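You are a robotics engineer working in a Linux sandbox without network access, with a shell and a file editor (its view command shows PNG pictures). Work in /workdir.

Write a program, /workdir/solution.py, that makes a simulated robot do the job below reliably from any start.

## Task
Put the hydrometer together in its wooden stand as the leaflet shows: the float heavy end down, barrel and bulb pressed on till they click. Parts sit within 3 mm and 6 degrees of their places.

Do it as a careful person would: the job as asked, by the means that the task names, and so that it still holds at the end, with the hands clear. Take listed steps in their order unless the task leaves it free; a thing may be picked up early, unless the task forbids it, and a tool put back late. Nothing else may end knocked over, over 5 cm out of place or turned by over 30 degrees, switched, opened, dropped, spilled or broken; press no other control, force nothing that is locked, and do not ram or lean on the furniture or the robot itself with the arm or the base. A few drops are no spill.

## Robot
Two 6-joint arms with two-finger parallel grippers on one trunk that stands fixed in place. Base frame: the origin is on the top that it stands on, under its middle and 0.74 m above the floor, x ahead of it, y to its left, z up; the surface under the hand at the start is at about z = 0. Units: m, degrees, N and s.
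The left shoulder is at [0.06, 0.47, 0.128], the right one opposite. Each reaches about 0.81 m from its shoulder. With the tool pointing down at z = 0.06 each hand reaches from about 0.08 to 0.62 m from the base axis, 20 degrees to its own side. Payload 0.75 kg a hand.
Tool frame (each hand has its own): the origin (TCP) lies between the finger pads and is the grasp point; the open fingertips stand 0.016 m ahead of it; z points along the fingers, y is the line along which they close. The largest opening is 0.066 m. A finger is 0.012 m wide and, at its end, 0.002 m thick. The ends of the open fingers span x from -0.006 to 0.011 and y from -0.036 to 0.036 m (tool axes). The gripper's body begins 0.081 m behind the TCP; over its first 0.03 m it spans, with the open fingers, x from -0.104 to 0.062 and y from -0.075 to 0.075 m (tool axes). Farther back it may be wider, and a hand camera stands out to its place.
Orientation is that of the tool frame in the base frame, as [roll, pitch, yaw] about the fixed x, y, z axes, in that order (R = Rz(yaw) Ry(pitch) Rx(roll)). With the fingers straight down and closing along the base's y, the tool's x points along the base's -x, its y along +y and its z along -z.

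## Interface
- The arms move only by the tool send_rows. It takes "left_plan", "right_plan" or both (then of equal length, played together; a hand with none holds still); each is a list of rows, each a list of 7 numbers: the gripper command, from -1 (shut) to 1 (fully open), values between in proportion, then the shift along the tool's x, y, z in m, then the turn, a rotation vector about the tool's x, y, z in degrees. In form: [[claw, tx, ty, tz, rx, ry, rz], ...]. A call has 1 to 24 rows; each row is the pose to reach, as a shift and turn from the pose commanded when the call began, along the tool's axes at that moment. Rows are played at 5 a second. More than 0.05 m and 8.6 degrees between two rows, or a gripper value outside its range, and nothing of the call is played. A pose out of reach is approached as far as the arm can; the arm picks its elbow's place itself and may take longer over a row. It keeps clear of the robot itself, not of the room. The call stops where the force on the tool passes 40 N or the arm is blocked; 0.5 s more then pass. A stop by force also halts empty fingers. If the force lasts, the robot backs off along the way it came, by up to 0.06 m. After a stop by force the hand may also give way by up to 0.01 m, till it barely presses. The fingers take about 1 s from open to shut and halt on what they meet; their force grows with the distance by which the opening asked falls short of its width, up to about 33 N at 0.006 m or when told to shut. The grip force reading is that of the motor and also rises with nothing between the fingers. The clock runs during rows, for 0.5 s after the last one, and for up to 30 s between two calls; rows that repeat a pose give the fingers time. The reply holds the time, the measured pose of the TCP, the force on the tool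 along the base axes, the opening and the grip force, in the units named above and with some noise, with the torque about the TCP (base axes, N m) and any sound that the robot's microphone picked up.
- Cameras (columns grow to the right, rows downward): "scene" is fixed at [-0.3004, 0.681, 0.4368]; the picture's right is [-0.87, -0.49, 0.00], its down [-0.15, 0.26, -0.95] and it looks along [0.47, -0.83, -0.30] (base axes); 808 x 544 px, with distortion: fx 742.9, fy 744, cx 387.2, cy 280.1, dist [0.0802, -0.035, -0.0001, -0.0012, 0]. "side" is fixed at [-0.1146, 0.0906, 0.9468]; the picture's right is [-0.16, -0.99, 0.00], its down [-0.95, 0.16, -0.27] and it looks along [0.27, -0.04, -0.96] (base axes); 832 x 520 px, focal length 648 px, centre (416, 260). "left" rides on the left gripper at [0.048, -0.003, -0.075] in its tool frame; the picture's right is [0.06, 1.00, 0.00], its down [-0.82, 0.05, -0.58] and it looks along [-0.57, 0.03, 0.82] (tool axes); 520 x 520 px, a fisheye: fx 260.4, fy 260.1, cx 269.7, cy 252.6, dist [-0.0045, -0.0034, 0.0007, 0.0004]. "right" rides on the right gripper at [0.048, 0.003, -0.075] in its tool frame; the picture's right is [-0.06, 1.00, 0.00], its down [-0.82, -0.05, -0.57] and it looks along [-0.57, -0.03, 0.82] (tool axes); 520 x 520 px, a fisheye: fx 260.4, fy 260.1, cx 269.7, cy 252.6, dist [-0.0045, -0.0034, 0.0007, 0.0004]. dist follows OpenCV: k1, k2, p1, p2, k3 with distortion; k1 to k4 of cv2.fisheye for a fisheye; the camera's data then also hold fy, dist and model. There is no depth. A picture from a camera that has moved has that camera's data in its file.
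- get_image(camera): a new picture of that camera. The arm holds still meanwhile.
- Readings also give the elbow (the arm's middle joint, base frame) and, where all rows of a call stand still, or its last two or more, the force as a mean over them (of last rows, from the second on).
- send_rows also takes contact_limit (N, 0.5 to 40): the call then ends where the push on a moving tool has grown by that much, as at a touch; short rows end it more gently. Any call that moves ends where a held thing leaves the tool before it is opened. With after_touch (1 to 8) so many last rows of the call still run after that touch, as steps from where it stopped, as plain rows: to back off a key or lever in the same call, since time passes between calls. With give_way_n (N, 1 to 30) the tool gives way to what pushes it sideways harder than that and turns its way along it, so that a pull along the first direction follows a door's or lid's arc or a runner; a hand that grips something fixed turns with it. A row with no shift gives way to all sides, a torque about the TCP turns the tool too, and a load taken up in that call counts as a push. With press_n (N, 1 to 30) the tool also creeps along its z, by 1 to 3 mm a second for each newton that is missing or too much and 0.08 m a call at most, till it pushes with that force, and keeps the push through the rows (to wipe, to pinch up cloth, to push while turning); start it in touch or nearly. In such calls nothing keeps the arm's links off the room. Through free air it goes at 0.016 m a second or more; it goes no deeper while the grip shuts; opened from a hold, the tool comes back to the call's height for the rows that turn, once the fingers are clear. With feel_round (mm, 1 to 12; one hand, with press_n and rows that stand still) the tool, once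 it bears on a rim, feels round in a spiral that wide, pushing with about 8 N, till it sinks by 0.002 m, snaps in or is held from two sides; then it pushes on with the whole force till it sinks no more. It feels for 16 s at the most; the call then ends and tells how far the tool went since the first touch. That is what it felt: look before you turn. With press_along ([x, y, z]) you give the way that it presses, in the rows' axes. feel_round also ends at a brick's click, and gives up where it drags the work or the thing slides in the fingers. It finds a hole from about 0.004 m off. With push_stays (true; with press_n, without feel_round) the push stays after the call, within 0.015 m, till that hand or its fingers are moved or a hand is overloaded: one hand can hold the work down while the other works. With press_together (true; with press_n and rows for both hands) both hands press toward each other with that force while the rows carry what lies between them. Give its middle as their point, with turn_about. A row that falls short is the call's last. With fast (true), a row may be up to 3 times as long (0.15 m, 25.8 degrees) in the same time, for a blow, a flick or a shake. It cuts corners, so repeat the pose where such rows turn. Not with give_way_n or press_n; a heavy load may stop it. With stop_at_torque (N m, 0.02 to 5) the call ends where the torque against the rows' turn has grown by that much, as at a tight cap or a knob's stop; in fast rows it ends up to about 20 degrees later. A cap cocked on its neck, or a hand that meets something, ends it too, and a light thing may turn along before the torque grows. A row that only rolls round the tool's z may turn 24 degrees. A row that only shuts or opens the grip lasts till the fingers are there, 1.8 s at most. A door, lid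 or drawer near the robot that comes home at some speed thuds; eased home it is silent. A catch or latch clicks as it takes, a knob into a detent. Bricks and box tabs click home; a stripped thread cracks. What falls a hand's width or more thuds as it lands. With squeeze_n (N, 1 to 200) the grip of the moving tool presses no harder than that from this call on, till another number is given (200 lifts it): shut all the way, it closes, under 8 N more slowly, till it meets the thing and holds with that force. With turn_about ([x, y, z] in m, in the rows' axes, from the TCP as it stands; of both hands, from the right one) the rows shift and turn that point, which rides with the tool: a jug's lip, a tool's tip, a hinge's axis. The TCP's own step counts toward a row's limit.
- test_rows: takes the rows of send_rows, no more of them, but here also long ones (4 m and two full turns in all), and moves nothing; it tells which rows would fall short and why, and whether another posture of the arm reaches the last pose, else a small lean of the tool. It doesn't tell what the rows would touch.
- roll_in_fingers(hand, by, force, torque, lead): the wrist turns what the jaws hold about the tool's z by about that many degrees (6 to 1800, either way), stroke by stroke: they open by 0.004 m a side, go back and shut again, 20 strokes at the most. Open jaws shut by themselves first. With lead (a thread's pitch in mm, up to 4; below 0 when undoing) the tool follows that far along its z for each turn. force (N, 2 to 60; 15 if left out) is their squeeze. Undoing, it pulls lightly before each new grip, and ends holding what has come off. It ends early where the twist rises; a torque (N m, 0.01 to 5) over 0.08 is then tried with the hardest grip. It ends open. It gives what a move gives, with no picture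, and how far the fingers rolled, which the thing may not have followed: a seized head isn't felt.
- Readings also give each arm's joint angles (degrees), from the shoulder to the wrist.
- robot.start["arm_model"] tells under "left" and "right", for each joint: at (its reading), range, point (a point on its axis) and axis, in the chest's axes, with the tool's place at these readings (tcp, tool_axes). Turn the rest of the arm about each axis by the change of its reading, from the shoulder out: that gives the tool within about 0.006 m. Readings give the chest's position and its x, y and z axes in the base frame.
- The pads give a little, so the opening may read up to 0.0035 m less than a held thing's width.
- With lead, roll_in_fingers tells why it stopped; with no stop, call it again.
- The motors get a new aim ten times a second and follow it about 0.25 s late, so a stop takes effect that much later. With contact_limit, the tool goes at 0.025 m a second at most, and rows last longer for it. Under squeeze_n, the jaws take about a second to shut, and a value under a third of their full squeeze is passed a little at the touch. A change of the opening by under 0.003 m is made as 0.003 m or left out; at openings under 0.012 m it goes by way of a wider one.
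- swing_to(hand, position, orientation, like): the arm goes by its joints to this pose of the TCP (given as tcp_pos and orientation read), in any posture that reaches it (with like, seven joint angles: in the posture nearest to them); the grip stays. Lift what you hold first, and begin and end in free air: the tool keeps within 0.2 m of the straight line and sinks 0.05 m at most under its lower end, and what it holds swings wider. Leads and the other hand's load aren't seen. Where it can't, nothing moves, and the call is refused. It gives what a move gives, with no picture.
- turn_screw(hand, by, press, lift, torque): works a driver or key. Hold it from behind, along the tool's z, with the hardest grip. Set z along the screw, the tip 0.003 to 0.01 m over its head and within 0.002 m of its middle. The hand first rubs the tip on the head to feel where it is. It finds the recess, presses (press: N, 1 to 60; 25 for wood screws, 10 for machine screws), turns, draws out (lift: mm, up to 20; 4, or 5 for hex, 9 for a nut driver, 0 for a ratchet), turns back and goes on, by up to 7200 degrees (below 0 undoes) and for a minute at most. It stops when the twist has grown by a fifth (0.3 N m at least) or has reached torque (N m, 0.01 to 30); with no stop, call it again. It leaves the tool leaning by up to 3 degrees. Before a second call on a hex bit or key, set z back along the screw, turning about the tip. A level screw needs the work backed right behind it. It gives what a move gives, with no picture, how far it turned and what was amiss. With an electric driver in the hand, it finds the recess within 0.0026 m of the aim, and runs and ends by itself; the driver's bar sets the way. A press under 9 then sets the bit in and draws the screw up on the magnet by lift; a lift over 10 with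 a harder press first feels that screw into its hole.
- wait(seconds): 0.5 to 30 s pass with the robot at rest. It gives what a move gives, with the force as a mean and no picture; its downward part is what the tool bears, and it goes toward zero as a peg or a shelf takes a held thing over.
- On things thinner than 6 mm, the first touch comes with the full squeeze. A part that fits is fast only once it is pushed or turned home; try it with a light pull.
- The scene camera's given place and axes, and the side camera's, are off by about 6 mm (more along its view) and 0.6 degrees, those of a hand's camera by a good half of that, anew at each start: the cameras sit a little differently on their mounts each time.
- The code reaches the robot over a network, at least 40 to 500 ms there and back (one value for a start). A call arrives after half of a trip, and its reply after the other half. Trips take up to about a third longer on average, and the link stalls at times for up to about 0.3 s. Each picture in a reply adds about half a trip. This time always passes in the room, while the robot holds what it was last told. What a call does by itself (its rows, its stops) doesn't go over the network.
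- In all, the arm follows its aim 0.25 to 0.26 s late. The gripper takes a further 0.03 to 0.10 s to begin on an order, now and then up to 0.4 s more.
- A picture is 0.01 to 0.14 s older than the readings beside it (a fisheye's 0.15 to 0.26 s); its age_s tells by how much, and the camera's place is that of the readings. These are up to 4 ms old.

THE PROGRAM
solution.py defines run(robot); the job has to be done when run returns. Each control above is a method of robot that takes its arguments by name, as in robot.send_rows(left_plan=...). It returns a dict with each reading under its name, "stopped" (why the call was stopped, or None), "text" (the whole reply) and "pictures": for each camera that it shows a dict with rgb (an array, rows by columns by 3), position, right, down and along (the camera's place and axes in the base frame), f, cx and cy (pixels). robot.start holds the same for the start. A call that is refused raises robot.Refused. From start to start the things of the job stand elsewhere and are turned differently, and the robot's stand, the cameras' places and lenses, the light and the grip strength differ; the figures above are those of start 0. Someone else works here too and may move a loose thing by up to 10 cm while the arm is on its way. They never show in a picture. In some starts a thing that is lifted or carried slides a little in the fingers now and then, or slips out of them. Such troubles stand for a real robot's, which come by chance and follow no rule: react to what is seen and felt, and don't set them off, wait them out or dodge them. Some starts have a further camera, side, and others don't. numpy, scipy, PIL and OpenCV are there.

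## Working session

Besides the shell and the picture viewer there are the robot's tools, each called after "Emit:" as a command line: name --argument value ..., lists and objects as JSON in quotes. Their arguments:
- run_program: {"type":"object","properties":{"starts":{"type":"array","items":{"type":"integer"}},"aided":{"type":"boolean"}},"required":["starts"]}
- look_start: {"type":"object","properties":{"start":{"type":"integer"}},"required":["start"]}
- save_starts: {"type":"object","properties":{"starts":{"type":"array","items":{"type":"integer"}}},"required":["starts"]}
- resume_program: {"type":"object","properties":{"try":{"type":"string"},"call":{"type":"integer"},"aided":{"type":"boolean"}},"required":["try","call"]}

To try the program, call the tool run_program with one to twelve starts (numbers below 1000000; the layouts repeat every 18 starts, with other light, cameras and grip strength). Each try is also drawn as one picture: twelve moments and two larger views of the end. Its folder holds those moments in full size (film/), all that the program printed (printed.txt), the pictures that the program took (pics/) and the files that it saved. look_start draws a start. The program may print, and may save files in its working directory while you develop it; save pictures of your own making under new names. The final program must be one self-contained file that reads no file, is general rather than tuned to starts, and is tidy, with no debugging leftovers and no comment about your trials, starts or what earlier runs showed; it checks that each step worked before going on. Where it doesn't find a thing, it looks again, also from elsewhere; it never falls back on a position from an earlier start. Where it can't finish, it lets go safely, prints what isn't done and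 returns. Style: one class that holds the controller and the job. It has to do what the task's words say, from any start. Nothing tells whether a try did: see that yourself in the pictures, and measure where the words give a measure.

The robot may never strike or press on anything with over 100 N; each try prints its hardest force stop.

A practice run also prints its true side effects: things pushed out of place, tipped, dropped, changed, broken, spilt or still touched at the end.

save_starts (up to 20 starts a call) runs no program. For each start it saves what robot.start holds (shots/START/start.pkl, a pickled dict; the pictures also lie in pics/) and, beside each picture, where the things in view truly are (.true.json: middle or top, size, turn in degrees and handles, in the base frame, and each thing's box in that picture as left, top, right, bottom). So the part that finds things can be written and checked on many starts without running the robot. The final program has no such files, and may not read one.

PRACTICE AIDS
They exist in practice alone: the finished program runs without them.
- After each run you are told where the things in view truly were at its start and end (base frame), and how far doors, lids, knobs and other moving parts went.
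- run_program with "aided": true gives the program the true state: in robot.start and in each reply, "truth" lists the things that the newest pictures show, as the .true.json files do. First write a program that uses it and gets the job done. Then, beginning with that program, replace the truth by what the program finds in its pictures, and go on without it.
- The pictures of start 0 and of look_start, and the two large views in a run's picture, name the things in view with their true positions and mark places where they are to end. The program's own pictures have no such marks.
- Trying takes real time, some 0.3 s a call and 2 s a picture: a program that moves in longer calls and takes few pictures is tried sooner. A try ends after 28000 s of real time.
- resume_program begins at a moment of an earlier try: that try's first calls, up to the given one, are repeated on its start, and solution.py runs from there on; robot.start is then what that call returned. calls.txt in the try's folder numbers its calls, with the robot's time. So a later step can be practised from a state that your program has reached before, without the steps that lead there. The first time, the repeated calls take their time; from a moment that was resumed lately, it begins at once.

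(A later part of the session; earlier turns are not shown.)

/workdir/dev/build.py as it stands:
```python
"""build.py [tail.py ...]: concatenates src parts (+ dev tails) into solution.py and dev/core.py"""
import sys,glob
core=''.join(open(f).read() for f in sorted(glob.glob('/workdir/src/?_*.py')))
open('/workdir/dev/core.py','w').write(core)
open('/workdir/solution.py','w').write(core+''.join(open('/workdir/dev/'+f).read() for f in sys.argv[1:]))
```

```bash
cd /workdir && sed -n 1195,1670p solution.py
```

```text
            square = turn(Z, np.arctan2(-grips[:, X, Y], grips[:, Y, Y]))
            ways += [self.seated(name, task.entry) @ turns @ (square @ foot @ inverse(square) @ grips)[:, None]
                     for foot in (HOOK_STARTS[0], turn(Y, HOOK_TILT))]
        ways = np.array(ways)
        costs = self.way_costs(hand, ways, opening, self.obstacles(hand, (name,)), finger_solids=ROOM)
        forearm = joint_frames(hand, ideal_angles(hand, ways[0]))[3]
        levers = np.cross(ways[0, ..., :3, 3] - forearm[..., :3, 3], (0, 0, 1))
        costs += np.abs((levers * forearm[..., :3, Z]).sum(-1)) * (12 if name in SNAPPING else 3)
        return turns[costs.argmin(1)], costs.min(1)

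    def choose_grip(self, name, pose, direct=True):
        """The hand and grip that best suit where the part lies and, if direct, also where it has to go."""
        task, choice, release = STEPS[name], Record(cost=np.inf), self.release_height(name)
        rise = -self.foot(name, self.seated(name, release))[Z] if release < task.release else task.lift
        least, best_lean, most = task.leans
        if direct:
            sites, (leans, skews) = task.sites, combinations(np.arange(least, most + DEG, 5 * DEG), [0])
        else:
            sites = task.sites + MAKESHIFT_SITES[name]
            leans, skews = combinations(range(-150, 151, 10), (-15, 0, 15)) * DEG
        spins = turn(Z, np.arctan2(pose[Z, Y], pose[Z, X]) + np.arange(0, 360, 6) * DEG)
        for (rank, site), spare, hand in itertools.product(enumerate(sites), (20, 10), SIDE):
            solids, opening = self.obstacles(hand, (name,)), min(site.width + spare * MM, OPENING)
            grips = site.place @ turn(X, skews) @ pointing(0, leans) @ inverse(site.pad)
            costs = np.abs(leans - best_lean) * (2 if direct else .3) + 6 * np.abs(skews) + .5 * rank + (spare < 20)
            if direct:
                costs += self.place_options(hand, name, grips, opening)[1]
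            hopeful = (costs < choice.cost) & (np.abs(leans) <= site.steepest)
            grips, costs = spins @ grips[hopeful, None], costs[hopeful, None]
            tools = pose @ grips
            ways = np.array([tools @ shift(0, 0, -back) for back in (0, .02, .05)] + [shift(0, 0, rise) @ tools])
            costs = costs + 5 * tools[..., Z, Y] ** 2 + self.way_costs(
                hand, ways, opening, solids + placed(pose, MODELS[name].solids), finger_solids=solids)
            costs += self.random.random(costs.shape) ** .2 * max(self.setbacks - 1, 0)
            if costs.size and costs.min() < choice.cost:
                best = np.unravel_index(costs.argmin(), costs.shape)
                choice = Record(cost=costs[best], hand=hand, grip=grips[best], site=site, opening=opening,
                                release=release)
        return choice

    # ------------------------------------------------------------ taking and leaving a part

    def hover(self, name):
        """Brings an open hand before a part and makes sure that the part is still as it was. Returns the grip."""
        for _ in range(6):
            if name not in self.things:
                self.find(name)
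            thing, pose = self.things[name], self.pose(name)
            choice = self.choose_grip(name, pose)
            if choice.cost > AWKWARD:
                makeshift = self.choose_grip(name, pose, direct=False)
                choice = makeshift if makeshift.cost + 6 < choice.cost else choice
            if choice.cost == np.inf:
                self.forget(name)
                continue
            self.engage(choice.hand)
            self.set_opening(choice.hand, choice.opening)
            self.travel(choice.hand, self.angles_for(choice.hand, pose @ choice.grip @ shift(0, 0, -.05)))
            if not self.look(choice.hand, [name]).seen[name]:
                self.forget(name)
            elif self.things[name] is thing and abs(self.pose(name)[Z, 3] - pose[Z, 3]) < 4 * MM:
                if length(untwist(inverse(pose) @ self.pose(name))[3:]) < 9 * DEG:
                    return choice
        raise Trouble('the %s cannot be gripped where it is' % name)

    def approach(self, hand, name, goal):
        """Takes the open fingers round a part, to a pose that each new look at the part may correct."""
        self.glide(hand, goal() @ shift(0, 0, -.02))
        if self.look(hand).seen[name] is False:
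            raise Trouble('the %s has moved' % name)
        for _ in range(4):
            miss = (goal() - self.pose(hand))[:3, 3]
            if length(miss) < MM or self.arms[hand].force[Z] > 14:
                break
            self.nudge(hand, miss if length(miss) < 6 * MM else miss * .8)
        if self.look(hand).seen[name] is False:
            raise Trouble('the %s has moved' % name)

    def grasp(self, name):
        """Closes a hand on a part. The flat pads centre what they meet and lay the part's axis in their own plane."""
        choice = self.hover(name)
        hand, arm, site = choice.hand, self.arms[choice.hand], choice.site
        arm.wide = choice.opening
        try:
            self.approach(hand, name, lambda: self.pose(name) @ choice.grip)
        except Trouble:
            if not self.entered(name):
                self.forget(name)
            raise
        self.set_opening(hand, 0, squeeze_n=site.squeeze or STEPS[name].squeeze)
        if not .55 * site.width < arm.opening < site.width + 6 * MM:
            raise Trouble('the fingers did not close on the %s' % name)
        arm.shut, arm.site, arm.release, arm.misses = arm.opening, site, choice.release, 0
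        held = inverse(self.pose(hand)) @ self.pose(name) @ shift(0, 0, site.place[Z, 3])
        held = frame(swung(held, held[:3, Z] * (1, 0, 1)), held[:3, 3] * (1, 0, 1))
        self.assume(name, shift(0, -site.place[Y, 3], 0) @ held @ shift(0, 0, -site.place[Z, 3]),
                    spread(1.5, .5, 1.5, .7, 3, .7), hand)
        return hand

    def check_hold(self, hand, name):
        """Measures anew how a part sits in the fingers, and how its host stands."""
        arm = self.arms[hand]
        if arm.opening < .6 * arm.shut:
            raise Trouble('the %s has slipped out' % name)
        arm.misses = arm.misses + 1 if self.look(hand).seen[name] is False else 0
        if arm.misses:
            raise Trouble('the %s is not seen in the fingers' % name)

    def pick(self, name):
        hand = self.grasp(name)
        if not self.entered(name):
            self.glide(hand, shift(0, 0, STEPS[name].lift) @ self.pose(hand), .005)
        self.loosen(name, spread(.5, .5, .5, 1, 2, 1))
        self.check_hold(hand, name)
        return hand

    def withdraw(self, hand, moves):
        """Shifts the tool by the first of some moves that the arm has room for, if any."""
        exits = shift(*moves.T) @ self.pose(hand)
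        usable = self.room_at(hand, exits, self.arms[hand].opening, ROOM + MAST + ARM_FEET)[1] > 0
        if usable.any():
            self.glide(hand, exits[usable.argmax()])

    def let_go(self, hand):
        """Opens the fingers and draws them back, or else up. What they held is taken to stay about where it was."""
        name = self.held(hand)
        if name:
            self.assume(name, self.pose(name), spread(3, 3, 3, 4, 4, 4))
        self.set_opening(hand, self.arms[hand].wide)
        ways = [unit((0, 0, up) - (1 - up) * self.pose(hand)[:3, Z]) for up in (0, .5, 1)]
        self.withdraw(hand, np.array([way * far for way in ways for far in (.06, .04)]))

    def set_down(self, hand, name):
        """Lays the held part on a free spot, so that it can be taken with a better grip."""
        grip, solids = inverse(self.things[name].pose), self.obstacles(hand)
        spots = np.array([(x, y * SIDE[hand], 0) for x in np.arange(.1, .33, .03) for y in np.arange(0, .33, .03)])
        spots = spots[np.argsort(-distance(solids[1:], spots + (0, 0, 5 * MM)))[:24]]
        rests = np.array([rest.poses[0] for rest in SIGNS[name].rests[:3] if rest.wobble < 5 or name == 'nozzle'])
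        rests = (rests[:, None] @ turn(Z, np.arange(0, 360, 5) * DEG)).reshape(-1, 4, 4)
        rests = rests[np.abs((rests @ grip)[:, Z, Y]) < .35]
        rests = rests[np.argsort((rests @ grip)[:, Z, Z])[:6]]
        middle = np.array([[0, 0, SIGNS[name].mark[0, Z] / (2 if name in RACKS else 1)]])
        rests = shift(*(apply(rests, middle)[:, 0] * (-1, -1, 0)).T) @ rests
        poses = shift(*spots.T)[:, None, None] @ turn(Z, np.arange(0, 360, 20) * DEG)[:, None] @ rests
        poses = poses.reshape(-1, 4, 4)
        ways = np.array([poses @ grip, shift(0, 0, .04) @ poses @ grip, poses @ grip @ shift(0, 0, -.06)])
        costs = self.way_costs(hand, ways, self.arms[hand].wide, solids, finger_solids=solids[1:])
        costs, best = costs + self.random.random(len(poses)), Record(cost=np.inf)
        for index in np.argsort(costs)[:min(20, np.isfinite(costs).sum())]:
            cost = costs[index] + min(self.choose_grip(name, poses[index]).cost, 20)
            if cost < best.cost:
                best = Record(cost=cost, pose=poses[index])
            if cost < 3.5:
                break
        if best.cost == np.inf:
            raise Trouble('there is no place to put the %s down' % name)
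        self.travel(hand, self.angles_for(hand, shift(0, 0, .04) @ best.pose @ grip))
        self.look(hand)
        self.glide(hand, shift(0, 0, 10 * MM) @ best.pose @ inverse(self.things[name].pose))
        self.lower(hand, name, best.pose, -2 * MM)
        self.let_go(hand)
        self.look(hand, [name])

    # ------------------------------------------------------------ putting a part in its place

    def aligned(self, name, seat):
        """The tool's pose that has the held part's axis on that of a frame, with its foot at the origin."""
        return frame(swung(self.pose(name), seat[:3, Z]), seat[:3, 3]) @ inverse(self.things[name].pose)

    def foot(self, name, axis):
        return (inverse(axis) @ self.pose(name))[:3, 3]

    def entered(self, name):
        pose = inverse(self.seated(name, STEPS[name].entry)) @ self.pose(name)
        return pose[Z, 3] < -4 * MM and length(pose[:2, 3]) < 5 * MM and pose[Z, Z] > np.cos(12 * DEG)

    def mouth(self, hand, name):
        """The frame at which a part enters its host, turned so that the fingers close along its y axis."""
        mouth = self.seated(name, STEPS[name].entry)
        across = (inverse(mouth) @ self.pose(hand))[:2, Y]
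        return mouth @ turn(Z, np.arctan2(-across[X], across[Y]))

    def lower(self, hand, name, axis, end, stride=2 * MM):
        """Lowers the held part step by step, steering its foot along a frame's z axis. False if it meets something."""
        arm, foot = self.arms[hand], self.foot(name, axis)
        behind, free = 0, np.inf
        while foot[Z] > end:
            drop = min(stride, max(foot[Z] - end, 2 * MM))
            self.nudge(hand, axis[:3, :3] @ np.r_[-foot[:2], -drop])
            before, foot = foot, self.foot(name, axis)
            behind = max(0, behind + drop - before[Z] + foot[Z])
            if before[Z] - foot[Z] > .7 * drop:
                behind, free = behind / 2, arm.force[Z]
            if behind > 13 * MM or behind > 3.5 * MM and arm.force[Z] > free + 3.5:
                return False
        return True

    def back_off(self, hand, name, axis, height):
        """Lifts the held part off what it touched. It ends by coming down a little, which takes up the joints' play."""
        self.shaken()
        for rise in (height + 8 * MM, height):
            self.glide(hand, self.aligned(name, axis @ shift(0, 0, rise)), .005)

    def shaken(self):
        """A touch may have tilted what already stands in the stand."""
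        for name, thing in self.things.items():
            if thing.carrier in MODELS:
                self.loosen(name, WOBBLE * (.3 if name == 'nozzle' else 1))

    def drop_in(self, hand, name, offset):
        """Brings the held part's foot straight down into its host."""
        task = STEPS[name]
        self.glide(hand, self.aligned(name, self.mouth(hand, name) @ shift(0, 0, 14 * MM)))
        for end in (5 * MM, max(task.release - task.entry, -5 * MM)):
            self.check_hold(hand, name)
            if not self.lower(hand, name, self.mouth(hand, name) @ shift(*offset, 0), end):
                return False
        return True

    def hook_on(self, hand, name, offset):
        """Brings a snug mouth over a neck: tilted, its low edge catches behind the neck, and then it is set upright."""
        for foot in HOOK_STARTS:
            self.glide(hand, self.aligned(name, self.mouth(hand, name) @ foot))
        for end in (7 * MM, -3 * MM):
            self.check_hold(hand, name)
            self.lower(hand, name, self.mouth(hand, name) @ HOOK_LINE @ shift(*offset, 0), end)
        for foot in HOOK_ENDS:
            self.glide(hand, self.aligned(name, self.mouth(hand, name) @ foot))
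            if self.foot(name, self.mouth(hand, name))[Z] > MM:
                return False
        return self.entered(name)

    def enter(self, hand, name):
        """Carries the held part to its host and into it. After each touch on the rim it lifts, looks and aims anew."""
        task, grip = STEPS[name], inverse(self.things[name].pose)
        spin = self.place_options(hand, name, grip[None], self.arms[hand].wide)[0][0]
        self.travel(hand, self.angles_for(hand, self.seated(name, task.entry + 25 * MM) @ spin @ grip))
        for touches, offset in enumerate(PECKS * task.play):
            if touches or name == 'bulb':
                self.disturbed(name)
            self.check_hold(hand, name)
            if (self.hook_on if name == 'bulb' else self.drop_in)(hand, name, offset) or 'snap' in self.heard:
                return True
            self.back_off(hand, name, self.mouth(hand, name), 16 * MM)
        return False

    def slide_down(self, hand, name):
        """Lowers a part that fits loosely as far as the fingers can follow it."""
        release = self.arms[hand].release
        for _ in range(4):
            self.lower(hand, name, self.seated(name, 0), release, 5 * MM)
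            height = self.foot(name, self.seated(name, 0))[Z]
            if height < release + 5 * MM:
                return
            self.back_off(hand, name, self.seated(name, 0), height + 6 * MM)
            self.check_hold(hand, name)

    def plumb(self, hand, name):
        """Lowers a part until it hangs right over the place that it will sink to, with the fingers off the rim."""
        task = STEPS[name]
        fingertips = apply(inverse(self.things[name].pose), finger_balls(0)[:, :3])[:, Z].min()
        release = task.entry - fingertips + 6 * MM
        self.lower(hand, name, self.seated(name, 0), release + 13 * MM, 5 * MM)
        for patience in np.linspace(.6, 1.4, 6):
            self.check_hold(hand, name)
            drift = self.mouth(hand, name)[:3, :3] @ (FLOAT_DRIFT * (1, SIDE[hand], 1))
            axis = shift(*self.seated(name, task.seat)[:3, 3] - (0, 0, task.seat) - drift)
            self.lower(hand, name, axis, release)
            if length(self.foot(name, axis)[:2]) < patience * MM:
                return
            self.back_off(hand, name, axis, release + 9 * MM)
        self.lower(hand, name, axis, release)

    def push(self, hand, name):
        """Pushes harder and harder until the joint clicks, each joint aimed so that the push stays straight."""
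        arm, seat = self.arms[hand], self.seated(name, STEPS[name].seat)
        goal = self.angles_for(hand, self.aligned(name, shift(*self.pose('stand')[:2, 3], seat[Z, 3])))
        eased = goal + arm.sag
        for force in range(-3, 31, 3):
            aim = eased - jacobian(hand, goal)[Z] * force / STIFFNESS
            pushed = self.play(hand, np.linspace(arm.aim, aim, 4)[[1, 2, 3, 3]])
            if 'snap' in self.heard or not pushed or self.foot(name, seat)[Z] < -4 * MM or arm.force[Z] > 33:
                break
        self.play(hand, np.linspace(arm.aim, arm.angles + arm.sag, 3)[[1, 2, 2]])

    def press(self, hand, name):
        for _ in range(3):
            self.push(hand, name)
            if 'snap' in self.heard:
                return
            self.shaken()
            self.disturbed(name)
            self.check_hold(hand, name)
        if self.entered(name):
            self.let_go(hand)
        raise Trouble('the %s did not click' % name)

    def well_held(self, hand, name):
        """The camera has the part in sight, and the arm can take it to its place with this grip."""
        arm, held, task = self.arms[hand], self.things[name].pose, STEPS[name]
        (least, _, most), lean = task.leans, np.arctan2(-held[X, Z], -held[Z, Z])
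        return (arm.misses < 3 and any(site is arm.site for site in task.sites)
                and least - 15 * DEG < lean < most + 15 * DEG
                and self.place_options(hand, name, inverse(held)[None], arm.wide)[1][0] < np.inf)

    def insert(self, hand, name):
        """Puts the held part in its place, or down for a new grip if it does not go in with this one."""
        self.heard = ''
        if not (self.entered(name) or self.well_held(hand, name) and self.enter(hand, name)):
            return self.set_down(hand, name)
        {'nozzle': self.slide_down, 'collar': self.slide_down, 'float': self.plumb}.get(name, self.press)(hand, name)
        self.let_go(hand)
        self.shaken()
        self.confirm(hand, name)

    def confirm(self, hand, name):
        """Checks, from elsewhere too if need be, that a part sits in its place. If not, it counts as loose again."""
        task, left = STEPS[name], self.things[name].pose
        seat = self.seated(name, task.seat)
        spin = np.arctan2(*(inverse(seat) @ left)[[Y, X], X])
        self.assume(name, shift(0, 0, task.seat) @ turn(Z, spin), spread(1, 1, 1, 1.5, 1.5, 20), task.host)
        for azimuth in (None, 150 * DEG, 210 * DEG, 180 * DEG):
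            if azimuth:
                hand = self.view_spot(SIDE, apply(seat, SIGNS[name].mark)[0], .13, 50 * DEG, azimuth) or hand
            if self.look(hand).seen[name] and abs(self.foot(name, self.seated(name, task.seat))[Z]) < 3 * MM:
                self.done.append(name)
                return
        self.assume(name, left, spread(2, 2, 15, 3, 3, 10))
        raise Trouble('the %s is not seen in its place' % name)

    # ------------------------------------------------------------ setting parts right in their places

    def pinch(self, name, ways, costs):
        """Closes a hand lightly on a part that is in its place. Of some ways, each beginning with a grip, the best."""
        ways = np.array([ways[0] @ shift(0, 0, -.05), *ways])
        costs = {one: costs + self.way_costs(one, ways, OPENING, self.obstacles(one, (name,))) for one in SIDE}
        hand = min(SIDE, key=lambda one: costs[one].min())
        if costs[hand].min() == np.inf:
            raise Trouble('the %s cannot be reached in its place' % name)
        before, grip = ways[:2, costs[hand].argmin()]
        offset = shift(*-self.pose(name)[:3, 3]) @ grip
        self.engage(hand)
        self.set_opening(hand, OPENING)
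        self.travel(hand, self.angles_for(hand, before))
        self.approach(hand, name, lambda: shift(*self.pose(name)[:3, 3]) @ offset)
        self.set_opening(hand, 0, squeeze_n=3)
        self.arms[hand].wide = OPENING
        return hand

    def collar_miss(self):
        """The least turn that points a corner of the collar to the stand's front, as seen from aslant above."""
        hand = self.view_spot(SIDE, self.pose('collar')[:3, 3], .16, 25 * DEG, (180 + 50 * self.setbacks) * DEG)
        if not hand or not self.look(hand).seen['collar']:
            raise Trouble('the collar is not seen on the barrel')
        corner = (inverse(self.pose('stand')) @ self.pose('collar'))[:2, X]
        return -np.arctan2(corner[Y], corner[X]) % (60 * DEG) - 30 * DEG

    def square_collar(self):
        """The collar spins as it slides down the barrel, so it is turned from the side to lie as the leaflet shows."""
        azimuths, leans = combinations(range(0, 360, 6), range(50, 91, 5)) * DEG
        grips = shift(*SIGNS['collar'].mark[0]) @ pointing(azimuths, leans) @ inverse(shift(*PAD))
        for _ in range(5):
            miss = self.collar_miss()
            if abs(miss) < SQUARE:
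                return True
            ways = [self.pose('collar') @ turn(Z, miss * share) @ grips for share in (0, .5, 1)]
            hand = self.pinch('collar', ways + [ways[-1] @ shift(0, 0, -.05)], np.abs(leans - 60 * DEG))
            collar = self.pose('collar')
            self.things['collar'].pose = self.things['collar'].pose @ turn(Z, miss)
            self.loosen('collar', spread(.5, .5, .5, 1, 1, 10))
            self.glide(hand, self.pose('collar') @ inverse(collar) @ self.pose(hand))
            self.let_go(hand)
            self.shaken()
        raise Trouble('the collar does not stay as it is turned')

    def leaning(self):
        """How far the bulb's middle is from the stand's axis, as seen from two sides."""
        self.shaken()
        for azimuth in (135 * DEG, 225 * DEG):
            hand = self.view_spot(SIDE, self.pose('stand')[:3, 3] + (0, 0, .14), .16, 30 * DEG, azimuth)
            if not hand or False in map(self.look(hand).seen.get, SNAPPING):
                raise Trouble('the hydrometer does not look whole')
        return (apply(self.pose('bulb'), SIGNS['bulb'].mark)[0] - self.pose('stand')[:3, 3]) * (1, 1, 0)

    def straighten(self):
        """The snapped joints keep any slight tilt. A light pinch across the lean sets the bulb over the stand."""
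        site = STEPS['bulb'].sites[0]
        azimuths, leans = combinations(range(0, 360, 10), range(-40, 61, 10)) * DEG
        grips = pointing(azimuths, leans) @ inverse(site.pad)
        for _ in range(6):
            miss = self.leaning()
            if length(miss) < UPRIGHT:
                return True
            middle = (self.pose('bulb') @ site.place)[:3, 3] - miss * min(1, 4 * MM / length(miss))
            askew = 1 - (grips[:, :3, Y] @ unit(miss)) ** 2
            self.let_go(self.pinch('bulb', [shift(*middle) @ grips], 6 * askew + np.abs(leans - 20 * DEG)))
        raise Trouble('the hydrometer leans in its stand')

    # ------------------------------------------------------------ the job

    def lose(self, hand, name):
        """A part has left the fingers. Over its host it may have stayed there or sunk into its place."""
        if length(self.foot(name, self.seated(name, 0))[:2]) > 8 * MM:
            self.forget(name)
        self.let_go(hand)
        if name in self.things and name not in SNAPPING:
            self.confirm(hand, name)

    def recover(self):
        """After trouble: frees the hands from wherever they are. A part that is still held is kept."""
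        self.shaken()
        for hand, arm in self.arms.items():
            name = self.held(hand)
            if name:
                self.set_opening(hand, 0)
                if arm.opening < .6 * arm.shut:
                    self.lose(hand, name)
                elif not self.entered(name):
                    self.withdraw(hand, np.array([(0, 0, .02), (0, 0, .01)]))
            elif self.pose(hand)[Z, 3] < .27:
                self.let_go(hand)

    def persist(self, action, tries):
        """Repeats an action until it gets through without trouble and says that it is done."""
        troubled = False
        for attempt in range(tries):
            self.setbacks = attempt
            try:
                if troubled:
                    troubled = False
                    self.recover()
                if action():
                    return True
            except (Trouble, self.robot.Refused) as trouble:
                print('Trouble:', trouble)
                troubled = True
                if isinstance(trouble, Missing):
                    break
        return False

    def mount(self, name):
        if name not in self.done:
            holder = self.things[name].carrier if name in self.things else None
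            self.insert(holder if holder in SIDE else self.pick(name), name)
        return name in self.done

    def retire(self, hand):
        """Leaves what a hand still holds on the table or on its host, and takes the hand out of the way."""
        name = self.held(hand)
        if name and self.entered(name):
            self.let_go(hand)
        elif name:
            self.set_down(hand, name)
        self.travel(hand, self.parking(hand))
        return True

    def work(self):
        """Takes the steps in their order. One that fails ends the work, unless the later ones can do without it."""
        steps = [('the %s is not in its place' % name, partial(self.mount, name), 10, True) for name in PARTS]
        steps.insert(0, ('the parts are not all found', self.survey, 2, True))
        steps.insert(4, ('the collar is not turned as the leaflet shows', self.square_collar, 3, False))
        steps.append(('the hydrometer is not seen to stand upright', self.straighten, 3, False))
        undone = [words for words, *_ in steps]
        for words, action, tries, needed in steps:
            if self.persist(action, tries):
                undone.remove(words)
            elif needed:
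                break
        for hand in SIDE:
            if not self.persist(partial(self.retire, hand), 3):
                undone.append('the %s hand is not put away' % hand)
        print('Not done: ' + '; '.join(undone) if undone else 'The hydrometer is assembled.')


def run(robot):
    Assembler(robot).work()
```

```bash
cd /workdir && cat > solution.py <<'EOF'
def run(robot):
    s = robot.start
    print('STOPPED', s.get('stopped'))
    print(s.get('text', '')[:1200])
EOF
echo ok
```

```text
ok
```

Emit:
resume_program --try "072_start277" --call 80

```text
start 277: the program ran to its end; ended at 145 s after 0 calls; force stops 0; side effects: none; picture: runs/073_start277/film.png
truly, at the start (base frame, m): rubber nozzle middle [0.217, 0.096, 0.03], turned 165.0 degrees; yellow collar middle [0.173, -0.067, 0.011], turned -23.0 degrees; striped float middle [0.054, 0.103, 0.056], turned 100.0 degrees; clear barrel middle [0.07, -0.275, 0.076], turned 108.0 degrees; red rubber bulb middle [0.222, 0.307, 0.023], turned 58.0 degrees; long drying rack middle [0.038, 0.186, 0.02], turned 100.0 degrees; drying rack middle [0.056, -0.232, 0.025], turned 108.0 degrees
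truly, at the end (base frame, m): rubber nozzle middle [0.12, -0.02, 0.04], turned 166.0 degrees; yellow collar middle [0.173, -0.067, 0.011], turned -23.0 degrees; striped float middle [0.054, 0.103, 0.056], turned 100.0 degrees; clear barrel middle [0.069, -0.274, 0.076], turned 114.0 degrees; red rubber bulb middle [0.222, 0.307, 0.023], turned 58.0 degrees; drying rack middle [0.056, -0.232, 0.025], turned 108.0 degrees; leaflet middle [-0.181, 0.073, 0.133], turned 86.0 degrees
STOPPED stopped in row 6 (right hand): the held thing left the tool; the commanded pose is now the measured one
time: 144.9
left_tcp_pos: [0.3278, 0.4312, 0.3058]
left_orientation: [-179.9, 1.0, 179.9]
left_contact_force: [0.1, 1.0, -0.2]
left_ft_torque: [0.0, 0.02, -0.02]
left_width: 0.066
left_finger_force: 0.2
left_joint angles: [8.3, -15.7, 0.0, 91.8, -0.1, 103.0, 8.1]
left_elbow: [0.0358, 0.473, 0.4331]
right_tcp_pos: [0.077, -0.2776, 0.1635]
right_orientation: [175.1, 41.2, 6.2]
right_contact_force: [0.3, 0.1, 0.5]
right_ft_torque: [-0.07, 0.02, 0.05]
right_width: 0.0
right_finger_force: 19.6
right_joint angles: [56.9, -12.7, 0.0, 126.4, 27.3, 98.0, -135.1]
right_elbow: [0.0559, -0.4768, 0.434]
right joints allow a turn about the tool's z of: [310.0, -40.0]
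chest position: [-0.0002, -0.0, 0.1279]
chest axes: [[1.0, 0.0, 0.0], [0.0, 1.0, 0.0], [0.0, 0.0, 1.0]]
stopped in row 6 (right hand): the held thing left the tool; the commanded pose is now the measured one
```

```bash
cd /workdir && python dev/build.py && cmp solution.py backups/solution_run072.py && echo restored
```

```text
restored
```

Emit:
run_program --starts '[288,289,705,706,707,708,709,710,711,712,713,714]'

```text
start 288: the program ran to its end; ended at 483 s after 313 calls; force stops 0; side effects: none; picture: runs/074_start288/film.png
truly, at the start (base frame, m): rubber nozzle middle [0.102, 0.014, 0.03], turned 128.0 degrees; yellow collar middle [0.047, -0.171, 0.007], turned 114.0 degrees; striped float middle [0.16, -0.135, 0.056], turned -90.0 degrees; clear barrel middle [0.23, 0.239, 0.076], turned -126.0 degrees; red rubber bulb middle [0.261, -0.094, 0.023], turned 74.0 degrees; leaflet middle [0.456, -0.037, 0.133], turned -103.0 degrees; long drying rack middle [0.16, -0.22, 0.02], turned -90.0 degrees; drying rack middle [0.203, 0.203, 0.025], turned -126.0 degrees
truly, at the end (base frame, m): rubber nozzle middle [0.181, 0.019, 0.04], turned -165.0 degrees; yellow collar middle [0.181, 0.02, 0.064], turned 89.0 degrees; striped float middle [0.18, 0.02, 0.117], turned -114.0 degrees; clear barrel middle [0.18, 0.019, 0.125], turned -36.0 degrees; red rubber bulb middle [0.18, 0.019, 0.213], turned -69.0 degrees; drying rack middle [0.203, 0.203, 0.025], turned -126.0 degrees; long drying rack middle [0.16, -0.22, 0.02], turned -90.0 degrees
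The hydrometer is assembled.

start 289: the program ran to its end; ended at 548 s after 307 calls; force stops 0; side effects: none; picture: runs/074_start289/film.png
truly, at the start (base frame, m): rubber nozzle middle [0.25, -0.071, 0.03], turned -109.0 degrees; yellow collar middle [0.152, -0.044, 0.013], turned 2.0 degrees; striped float middle [0.16, -0.135, 0.056], turned -90.0 degrees; clear barrel middle [0.185, 0.289, 0.076], turned -88.0 degrees; red rubber bulb middle [0.043, -0.167, 0.023], turned -165.0 degrees; leaflet middle [0.468, -0.068, 0.133], turned -87.0 degrees; long drying rack middle [0.16, -0.22, 0.02], turned -90.0 degrees; drying rack middle [0.187, 0.244, 0.025], turned -88.0 degrees
truly, at the end (base frame, m): rubber nozzle middle [0.18, 0.02, 0.04], turned -91.0 degrees; yellow collar middle [0.18, 0.019, 0.064], turned -87.0 degrees; striped float middle [0.18, 0.02, 0.117], turned -109.0 degrees; clear barrel middle [0.181, 0.019, 0.125], turned -31.0 degrees; red rubber bulb middle [0.181, 0.019, 0.213], turned 22.0 degrees; drying rack middle [0.187, 0.244, 0.025], turned -88.0 degrees; long drying rack middle [0.16, -0.22, 0.02], turned -90.0 degrees; leaflet middle [0.468, -0.068, 0.133], turned -87.0 degrees
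The hydrometer is assembled.

start 705: the program ran to its end; ended at 544 s after 298 calls; force stops 0; side effects: none; picture: runs/074_start705/film.png
truly, at the start (base frame, m): rubber nozzle middle [0.251, -0.324, 0.03], turned -127.0 degrees; yellow collar middle [0.219, 0.345, 0.013], turned -135.0 degrees; striped float middle [0.169, 0.139, 0.056], turned 70.0 degrees; clear barrel middle [0.189, -0.225, 0.076], turned 121.0 degrees; red rubber bulb middle [0.041, 0.13, 0.023], turned 11.0 degrees; long drying rack middle [0.198, 0.219, 0.02], turned 70.0 degrees; drying rack middle [0.166, -0.186, 0.025], turned 121.0 degrees
truly, at the end (base frame, m): rubber nozzle middle [0.12, -0.019, 0.04], turned -116.0 degrees; yellow collar middle [0.12, -0.019, 0.064], turned -29.0 degrees; striped float middle [0.12, -0.02, 0.117], turned 85.0 degrees; clear barrel middle [0.119, -0.019, 0.125], turned 114.0 degrees; red rubber bulb middle [0.119, -0.019, 0.213], turned 60.0 degrees; long drying rack middle [0.197, 0.218, 0.02], turned 70.0 degrees; drying rack middle [0.166, -0.186, 0.025], turned 121.0 degrees
The hydrometer is assembled.

start 706: the program ran to its end; ended at 498 s after 297 calls; force stops 0; side effects: none; picture: runs/074_start706/film.png
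truly, at the start (base frame, m): rubber nozzle middle [0.152, 0.068, 0.038], turned -90.0 degrees; yellow collar middle [0.093, -0.289, 0.007], turned -43.0 degrees; striped float middle [0.232, -0.132, 0.056], turned -96.0 degrees; clear barrel middle [0.13, 0.236, 0.076], turned -107.0 degrees; red rubber bulb middle [0.045, -0.118, 0.023], turned 155.0 degrees; leaflet middle [0.485, 0.054, 0.133], turned -90.0 degrees; long drying rack middle [0.223, -0.217, 0.02], turned -96.0 degrees; drying rack middle [0.117, 0.193, 0.025], turned -107.0 degrees
truly, at the end (base frame, m): rubber nozzle middle [0.181, 0.021, 0.04], turned -103.0 degrees; yellow collar middle [0.181, 0.021, 0.064], turned -147.0 degrees; striped float middle [0.181, 0.021, 0.117], turned -144.0 degrees; clear barrel middle [0.181, 0.021, 0.125], turned -100.0 degrees; red rubber bulb middle [0.18, 0.02, 0.213], turned -29.0 degrees; long drying rack middle [0.223, -0.217, 0.02], turned -96.0 degrees; drying rack middle [0.117, 0.193, 0.025], turned -107.0 degrees
The hydrometer is assembled.

start 707: the program ran to its end; ended at 490 s after 287 calls; force stops 0; side effects: none; picture: runs/074_start707/film.png
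truly, at the start (base frame, m): rubber nozzle middle [0.098, 0.117, 0.03], turned 85.0 degrees; yellow collar middle [0.068, -0.188, 0.007], turned 35.0 degrees; striped float middle [0.187, -0.188, 0.056], turned -62.0 degrees; clear barrel middle [0.041, 0.287, 0.076], turned -60.0 degrees; red rubber bulb middle [0.318, -0.125, 0.023], turned 136.0 degrees; leaflet middle [0.489, -0.06, 0.133], turned -83.0 degrees; long drying rack middle [0.228, -0.263, 0.02], turned -62.0 degrees; drying rack middle [0.063, 0.248, 0.025], turned -60.0 degrees
truly, at the end (base frame, m): rubber nozzle middle [0.18, 0.02, 0.04], turned 125.0 degrees; yellow collar middle [0.18, 0.02, 0.064], turned -29.0 degrees; striped float middle [0.18, 0.021, 0.117], turned -58.0 degrees; clear barrel middle [0.18, 0.02, 0.125], turned 41.0 degrees; red rubber bulb middle [0.18, 0.02, 0.213], turned -110.0 degrees; long drying rack middle [0.227, -0.263, 0.02], turned -62.0 degrees; drying rack middle [0.063, 0.248, 0.025], turned -60.0 degrees
The hydrometer is assembled.

start 708: the program ran to its end; ended at 472 s after 295 calls; force stops 0; side effects: none; picture: runs/074_start708/film.png
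truly, at the start (base frame, m): rubber nozzle middle [0.221, 0.086, 0.03], turned 79.0 degrees; yellow collar middle [0.035, -0.123, 0.007], turned 165.0 degrees; striped float middle [0.172, -0.224, 0.056], turned -75.0 degrees; clear barrel middle [0.085, 0.261, 0.076], turned -90.0 degrees; red rubber bulb middle [0.062, -0.234, 0.023], turned 111.0 degrees; leaflet middle [0.426, -0.051, 0.133], turned -100.0 degrees; long drying rack middle [0.194, -0.306, 0.02], turned -75.0 degrees; drying rack middle [0.085, 0.216, 0.025], turned -90.0 degrees
truly, at the end (base frame, m): rubber nozzle middle [0.13, -0.03, 0.04], turned 67.0 degrees; yellow collar middle [0.129, -0.031, 0.064], turned 89.0 degrees; striped float middle [0.129, -0.03, 0.117], turned -74.0 degrees; clear barrel middle [0.13, -0.03, 0.125], turned -53.0 degrees; red rubber bulb middle [0.13, -0.03, 0.213], turned -35.0 degrees; long drying rack middle [0.194, -0.306, 0.02], turned -75.0 degrees; drying rack middle [0.085, 0.216, 0.025], turned -90.0 degrees; leaflet middle [0.426, -0.051, 0.133], turned -100.0 degrees
The hydrometer is assembled.

start 709: the program ran to its end; ended at 484 s after 294 calls; force stops 0; side effects: none; picture: runs/074_start709/film.png
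truly, at the start (base frame, m): rubber nozzle middle [0.217, 0.096, 0.03], turned 165.0 degrees; yellow collar middle [0.173, -0.067, 0.011], turned -23.0 degrees; striped float middle [0.054, 0.103, 0.056], turned 100.0 degrees; clear barrel middle [0.07, -0.275, 0.076], turned 108.0 degrees; red rubber bulb middle [0.222, 0.307, 0.023], turned 58.0 degrees; drying rack middle [0.056, -0.232, 0.025], turned 108.0 degrees; long drying rack middle [0.038, 0.186, 0.02], turned 100.0 degrees
truly, at the end (base frame, m): rubber nozzle middle [0.12, -0.02, 0.04], turned 171.0 degrees; yellow collar middle [0.12, -0.021, 0.064], turned -30.0 degrees; striped float middle [0.12, -0.02, 0.117], turned 109.0 degrees; clear barrel middle [0.12, -0.02, 0.125], turned 49.0 degrees; red rubber bulb middle [0.12, -0.02, 0.213], turned -24.0 degrees; drying rack middle [0.056, -0.232, 0.025], turned 108.0 degrees
The hydrometer is assembled.

start 710: the program ran to its end; ended at 518 s after 317 calls; force stops 0; side effects: none; picture: runs/074_start710/film.png
truly, at the start (base frame, m): rubber nozzle middle [0.203, -0.013, 0.03], turned -77.0 degrees; yellow collar middle [0.284, 0.174, 0.007], turned -35.0 degrees; striped float middle [0.14, 0.135, 0.056], turned 90.0 degrees; clear barrel middle [0.013, -0.252, 0.076], turned 70.0 degrees; red rubber bulb middle [0.028, 0.249, 0.023], turned -54.0 degrees; long drying rack middle [0.14, 0.22, 0.02], turned 90.0 degrees
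truly, at the end (base frame, m): rubber nozzle middle [0.12, -0.02, 0.04], turned -79.0 degrees; yellow collar middle [0.12, -0.02, 0.064], turned 29.0 degrees; striped float middle [0.119, -0.02, 0.117], turned 85.0 degrees; clear barrel middle [0.12, -0.02, 0.125], turned -12.0 degrees; red rubber bulb middle [0.12, -0.02, 0.213], turned 13.0 degrees; long drying rack middle [0.14, 0.22, 0.02], turned 90.0 degrees
The hydrometer is assembled.

start 711: the program ran to its end; ended at 433 s after 286 calls; force stops 0; side effects: none; picture: runs/074_start711/film.png
truly, at the start (base frame, m): rubber nozzle middle [0.094, -0.006, 0.03], turned 114.0 degrees; yellow collar middle [0.258, -0.086, 0.007], turned 165.0 degrees; striped float middle [0.128, -0.109, 0.056], turned -98.0 degrees; clear barrel middle [0.146, 0.241, 0.076], turned -115.0 degrees; red rubber bulb middle [0.232, -0.3, 0.023], turned -174.0 degrees; leaflet middle [0.445, 0.012, 0.133], turned -100.0 degrees; long drying rack middle [0.116, -0.193, 0.02], turned -98.0 degrees; drying rack middle [0.127, 0.2, 0.025], turned -115.0 degrees
truly, at the end (base frame, m): rubber nozzle middle [0.18, 0.02, 0.04], turned 172.0 degrees; yellow collar middle [0.181, 0.019, 0.064], turned 150.0 degrees; striped float middle [0.18, 0.019, 0.117], turned -118.0 degrees; clear barrel middle [0.18, 0.02, 0.125], turned -16.0 degrees; red rubber bulb middle [0.18, 0.02, 0.213], turned -75.0 degrees; drying rack middle [0.127, 0.2, 0.025], turned -115.0 degrees; long drying rack middle [0.116, -0.193, 0.02], turned -98.0 degrees
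The hydrometer is assembled.

start 712: the program ran to its end; ended at 565 s after 345 calls; force stops 0; side effects: none; picture: runs/074_start712/film.png
truly, at the start (base frame, m): rubber nozzle middle [0.054, 0.311, 0.03], turned 105.0 degrees; yellow collar middle [0.242, -0.167, 0.007], turned -96.0 degrees; striped float middle [0.16, -0.135, 0.056], turned -90.0 degrees; clear barrel middle [0.089, 0.207, 0.076], turned -98.0 degrees; red rubber bulb middle [0.037, -0.125, 0.023], turned -17.0 degrees; leaflet middle [0.403, 0.046, 0.133], turned -96.0 degrees; long drying rack middle [0.16, -0.22, 0.02], turned -90.0 degrees; drying rack middle [0.083, 0.163, 0.025], turned -98.0 degrees
truly, at the end (base frame, m): rubber nozzle middle [0.18, 0.02, 0.04], turned -167.0 degrees; yellow collar middle [0.181, 0.019, 0.064], turned -89.0 degrees; striped float middle [0.179, 0.022, 0.117], turned -117.0 degrees; clear barrel middle [0.18, 0.02, 0.125], turned -28.0 degrees; red rubber bulb middle [0.18, 0.02, 0.213], turned -80.0 degrees; long drying rack middle [0.16, -0.22, 0.02], turned -90.0 degrees; leaflet middle [0.403, 0.046, 0.133], turned -96.0 degrees
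The hydrometer is assembled.

start 713: the program ran to its end; ended at 475 s after 306 calls; force stops 0; side effects: none; picture: runs/074_start713/film.png
truly, at the start (base frame, m): rubber nozzle middle [0.098, 0.093, 0.03], turned 42.0 degrees; yellow collar middle [0.262, -0.138, 0.007], turned -43.0 degrees; striped float middle [0.16, -0.135, 0.056], turned -90.0 degrees; clear barrel middle [0.117, 0.313, 0.076], turned -72.0 degrees; red rubber bulb middle [0.032, -0.191, 0.023], turned -67.0 degrees; leaflet middle [0.458, -0.068, 0.133], turned -98.0 degrees; long drying rack middle [0.16, -0.22, 0.02], turned -90.0 degrees; drying rack middle [0.132, 0.27, 0.025], turned -72.0 degrees
truly, at the end (base frame, m): rubber nozzle middle [0.18, 0.02, 0.04], turned 117.0 degrees; yellow collar middle [0.18, 0.021, 0.064], turned -30.0 degrees; striped float middle [0.18, 0.02, 0.117], turned -110.0 degrees; clear barrel middle [0.18, 0.021, 0.125], turned 24.0 degrees; red rubber bulb middle [0.18, 0.021, 0.213], turned -96.0 degrees; drying rack middle [0.132, 0.27, 0.025], turned -72.0 degrees; long drying rack middle [0.159, -0.222, 0.02], turned -90.0 degrees; leaflet middle [0.458, -0.068, 0.133], turned -98.0 degrees
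The hydrometer is assembled.

start 714: the program ran to its end; ended at 498 s after 287 calls; force stops 0; side effects: none; picture: runs/074_start714/film.png
truly, at the start (base frame, m): rubber nozzle middle [0.037, 0.312, 0.03], turned 84.0 degrees; yellow collar middle [0.189, -0.043, 0.015], turned 82.0 degrees; striped float middle [0.137, -0.16, 0.056], turned -121.0 degrees; clear barrel middle [0.278, 0.293, 0.076], turned -86.0 degrees; red rubber bulb middle [0.278, -0.17, 0.023], turned 3.0 degrees; drying rack middle [0.282, 0.248, 0.025], turned -86.0 degrees; leaflet middle [0.476, 0.082, 0.133], turned -100.0 degrees; long drying rack middle [0.094, -0.233, 0.02], turned -121.0 degrees
truly, at the end (base frame, m): rubber nozzle middle [0.181, 0.02, 0.04], turned -176.0 degrees; yellow collar middle [0.181, 0.02, 0.064], turned 30.0 degrees; striped float middle [0.182, 0.021, 0.117], turned -144.0 degrees; clear barrel middle [0.181, 0.02, 0.125], turned -25.0 degrees; red rubber bulb middle [0.181, 0.02, 0.213], turned -78.0 degrees; drying rack middle [0.282, 0.248, 0.025], turned -86.0 degrees; long drying rack middle [0.094, -0.234, 0.02], turned -121.0 degrees; leaflet middle [0.476, 0.082, 0.133], turned -100.0 degrees
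The hydrometer is assembled.
```

View /workdir/runs/074_start712/film.png

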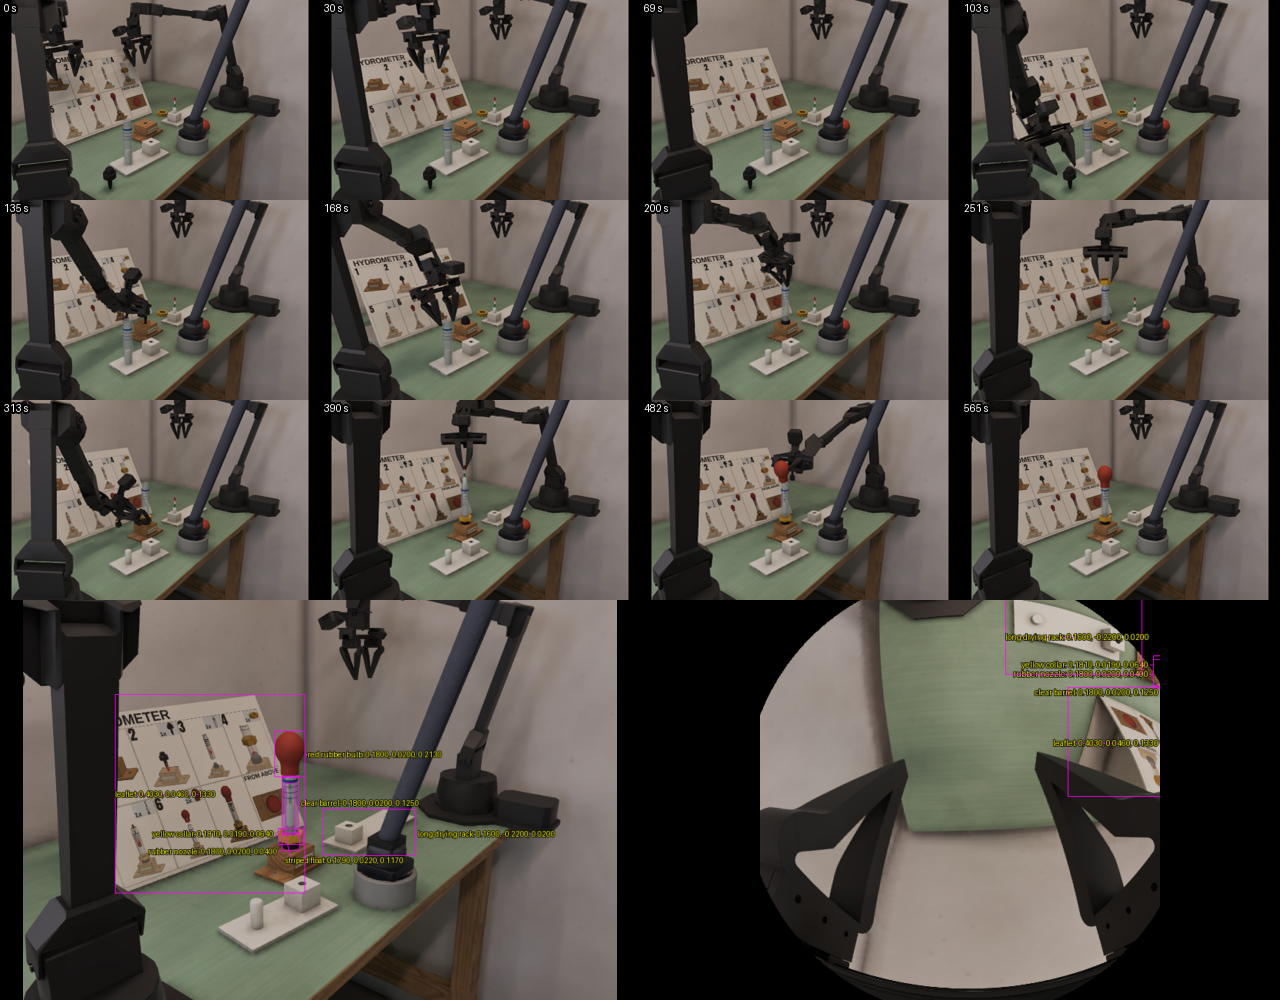

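```bash
cd /workdir && cmp solution.py backups/solution_run072.py && cmp solution.py runs/074_start714/solution.py && cmp solution.py runs/072_start277/solution.py && echo "final = tested"; grep -nE "open\(|pickle|truth|np\.load|imread|imwrite|\.save|json" solution.py; grep -n "^import\|^from\|^class \|^def run" solution.py; grep -n "print(" solution.py; cat runs/072_start*/printed.txt runs/074_start*/printed.txt | sort | uniq -c
```

```text
final = tested
7:import itertools
8:from functools import partial
9:from types import SimpleNamespace as Record
11:import cv2
12:import numpy as np
13:from scipy.spatial.transform import Rotation
545:class Trouble(Exception):
549:class Missing(Trouble):
553:class Assembler:
1669:def run(robot):
1629:                print('Trouble:', trouble)
1666:        print('Not done: ' + '; '.join(undone) if undone else 'The hydrometer is assembled.')
     24 The hydrometer is assembled.
      1 Trouble: the collar has moved
      1 Trouble: the right arm was held up
      1 Trouble: there is no free way for the left arm
```

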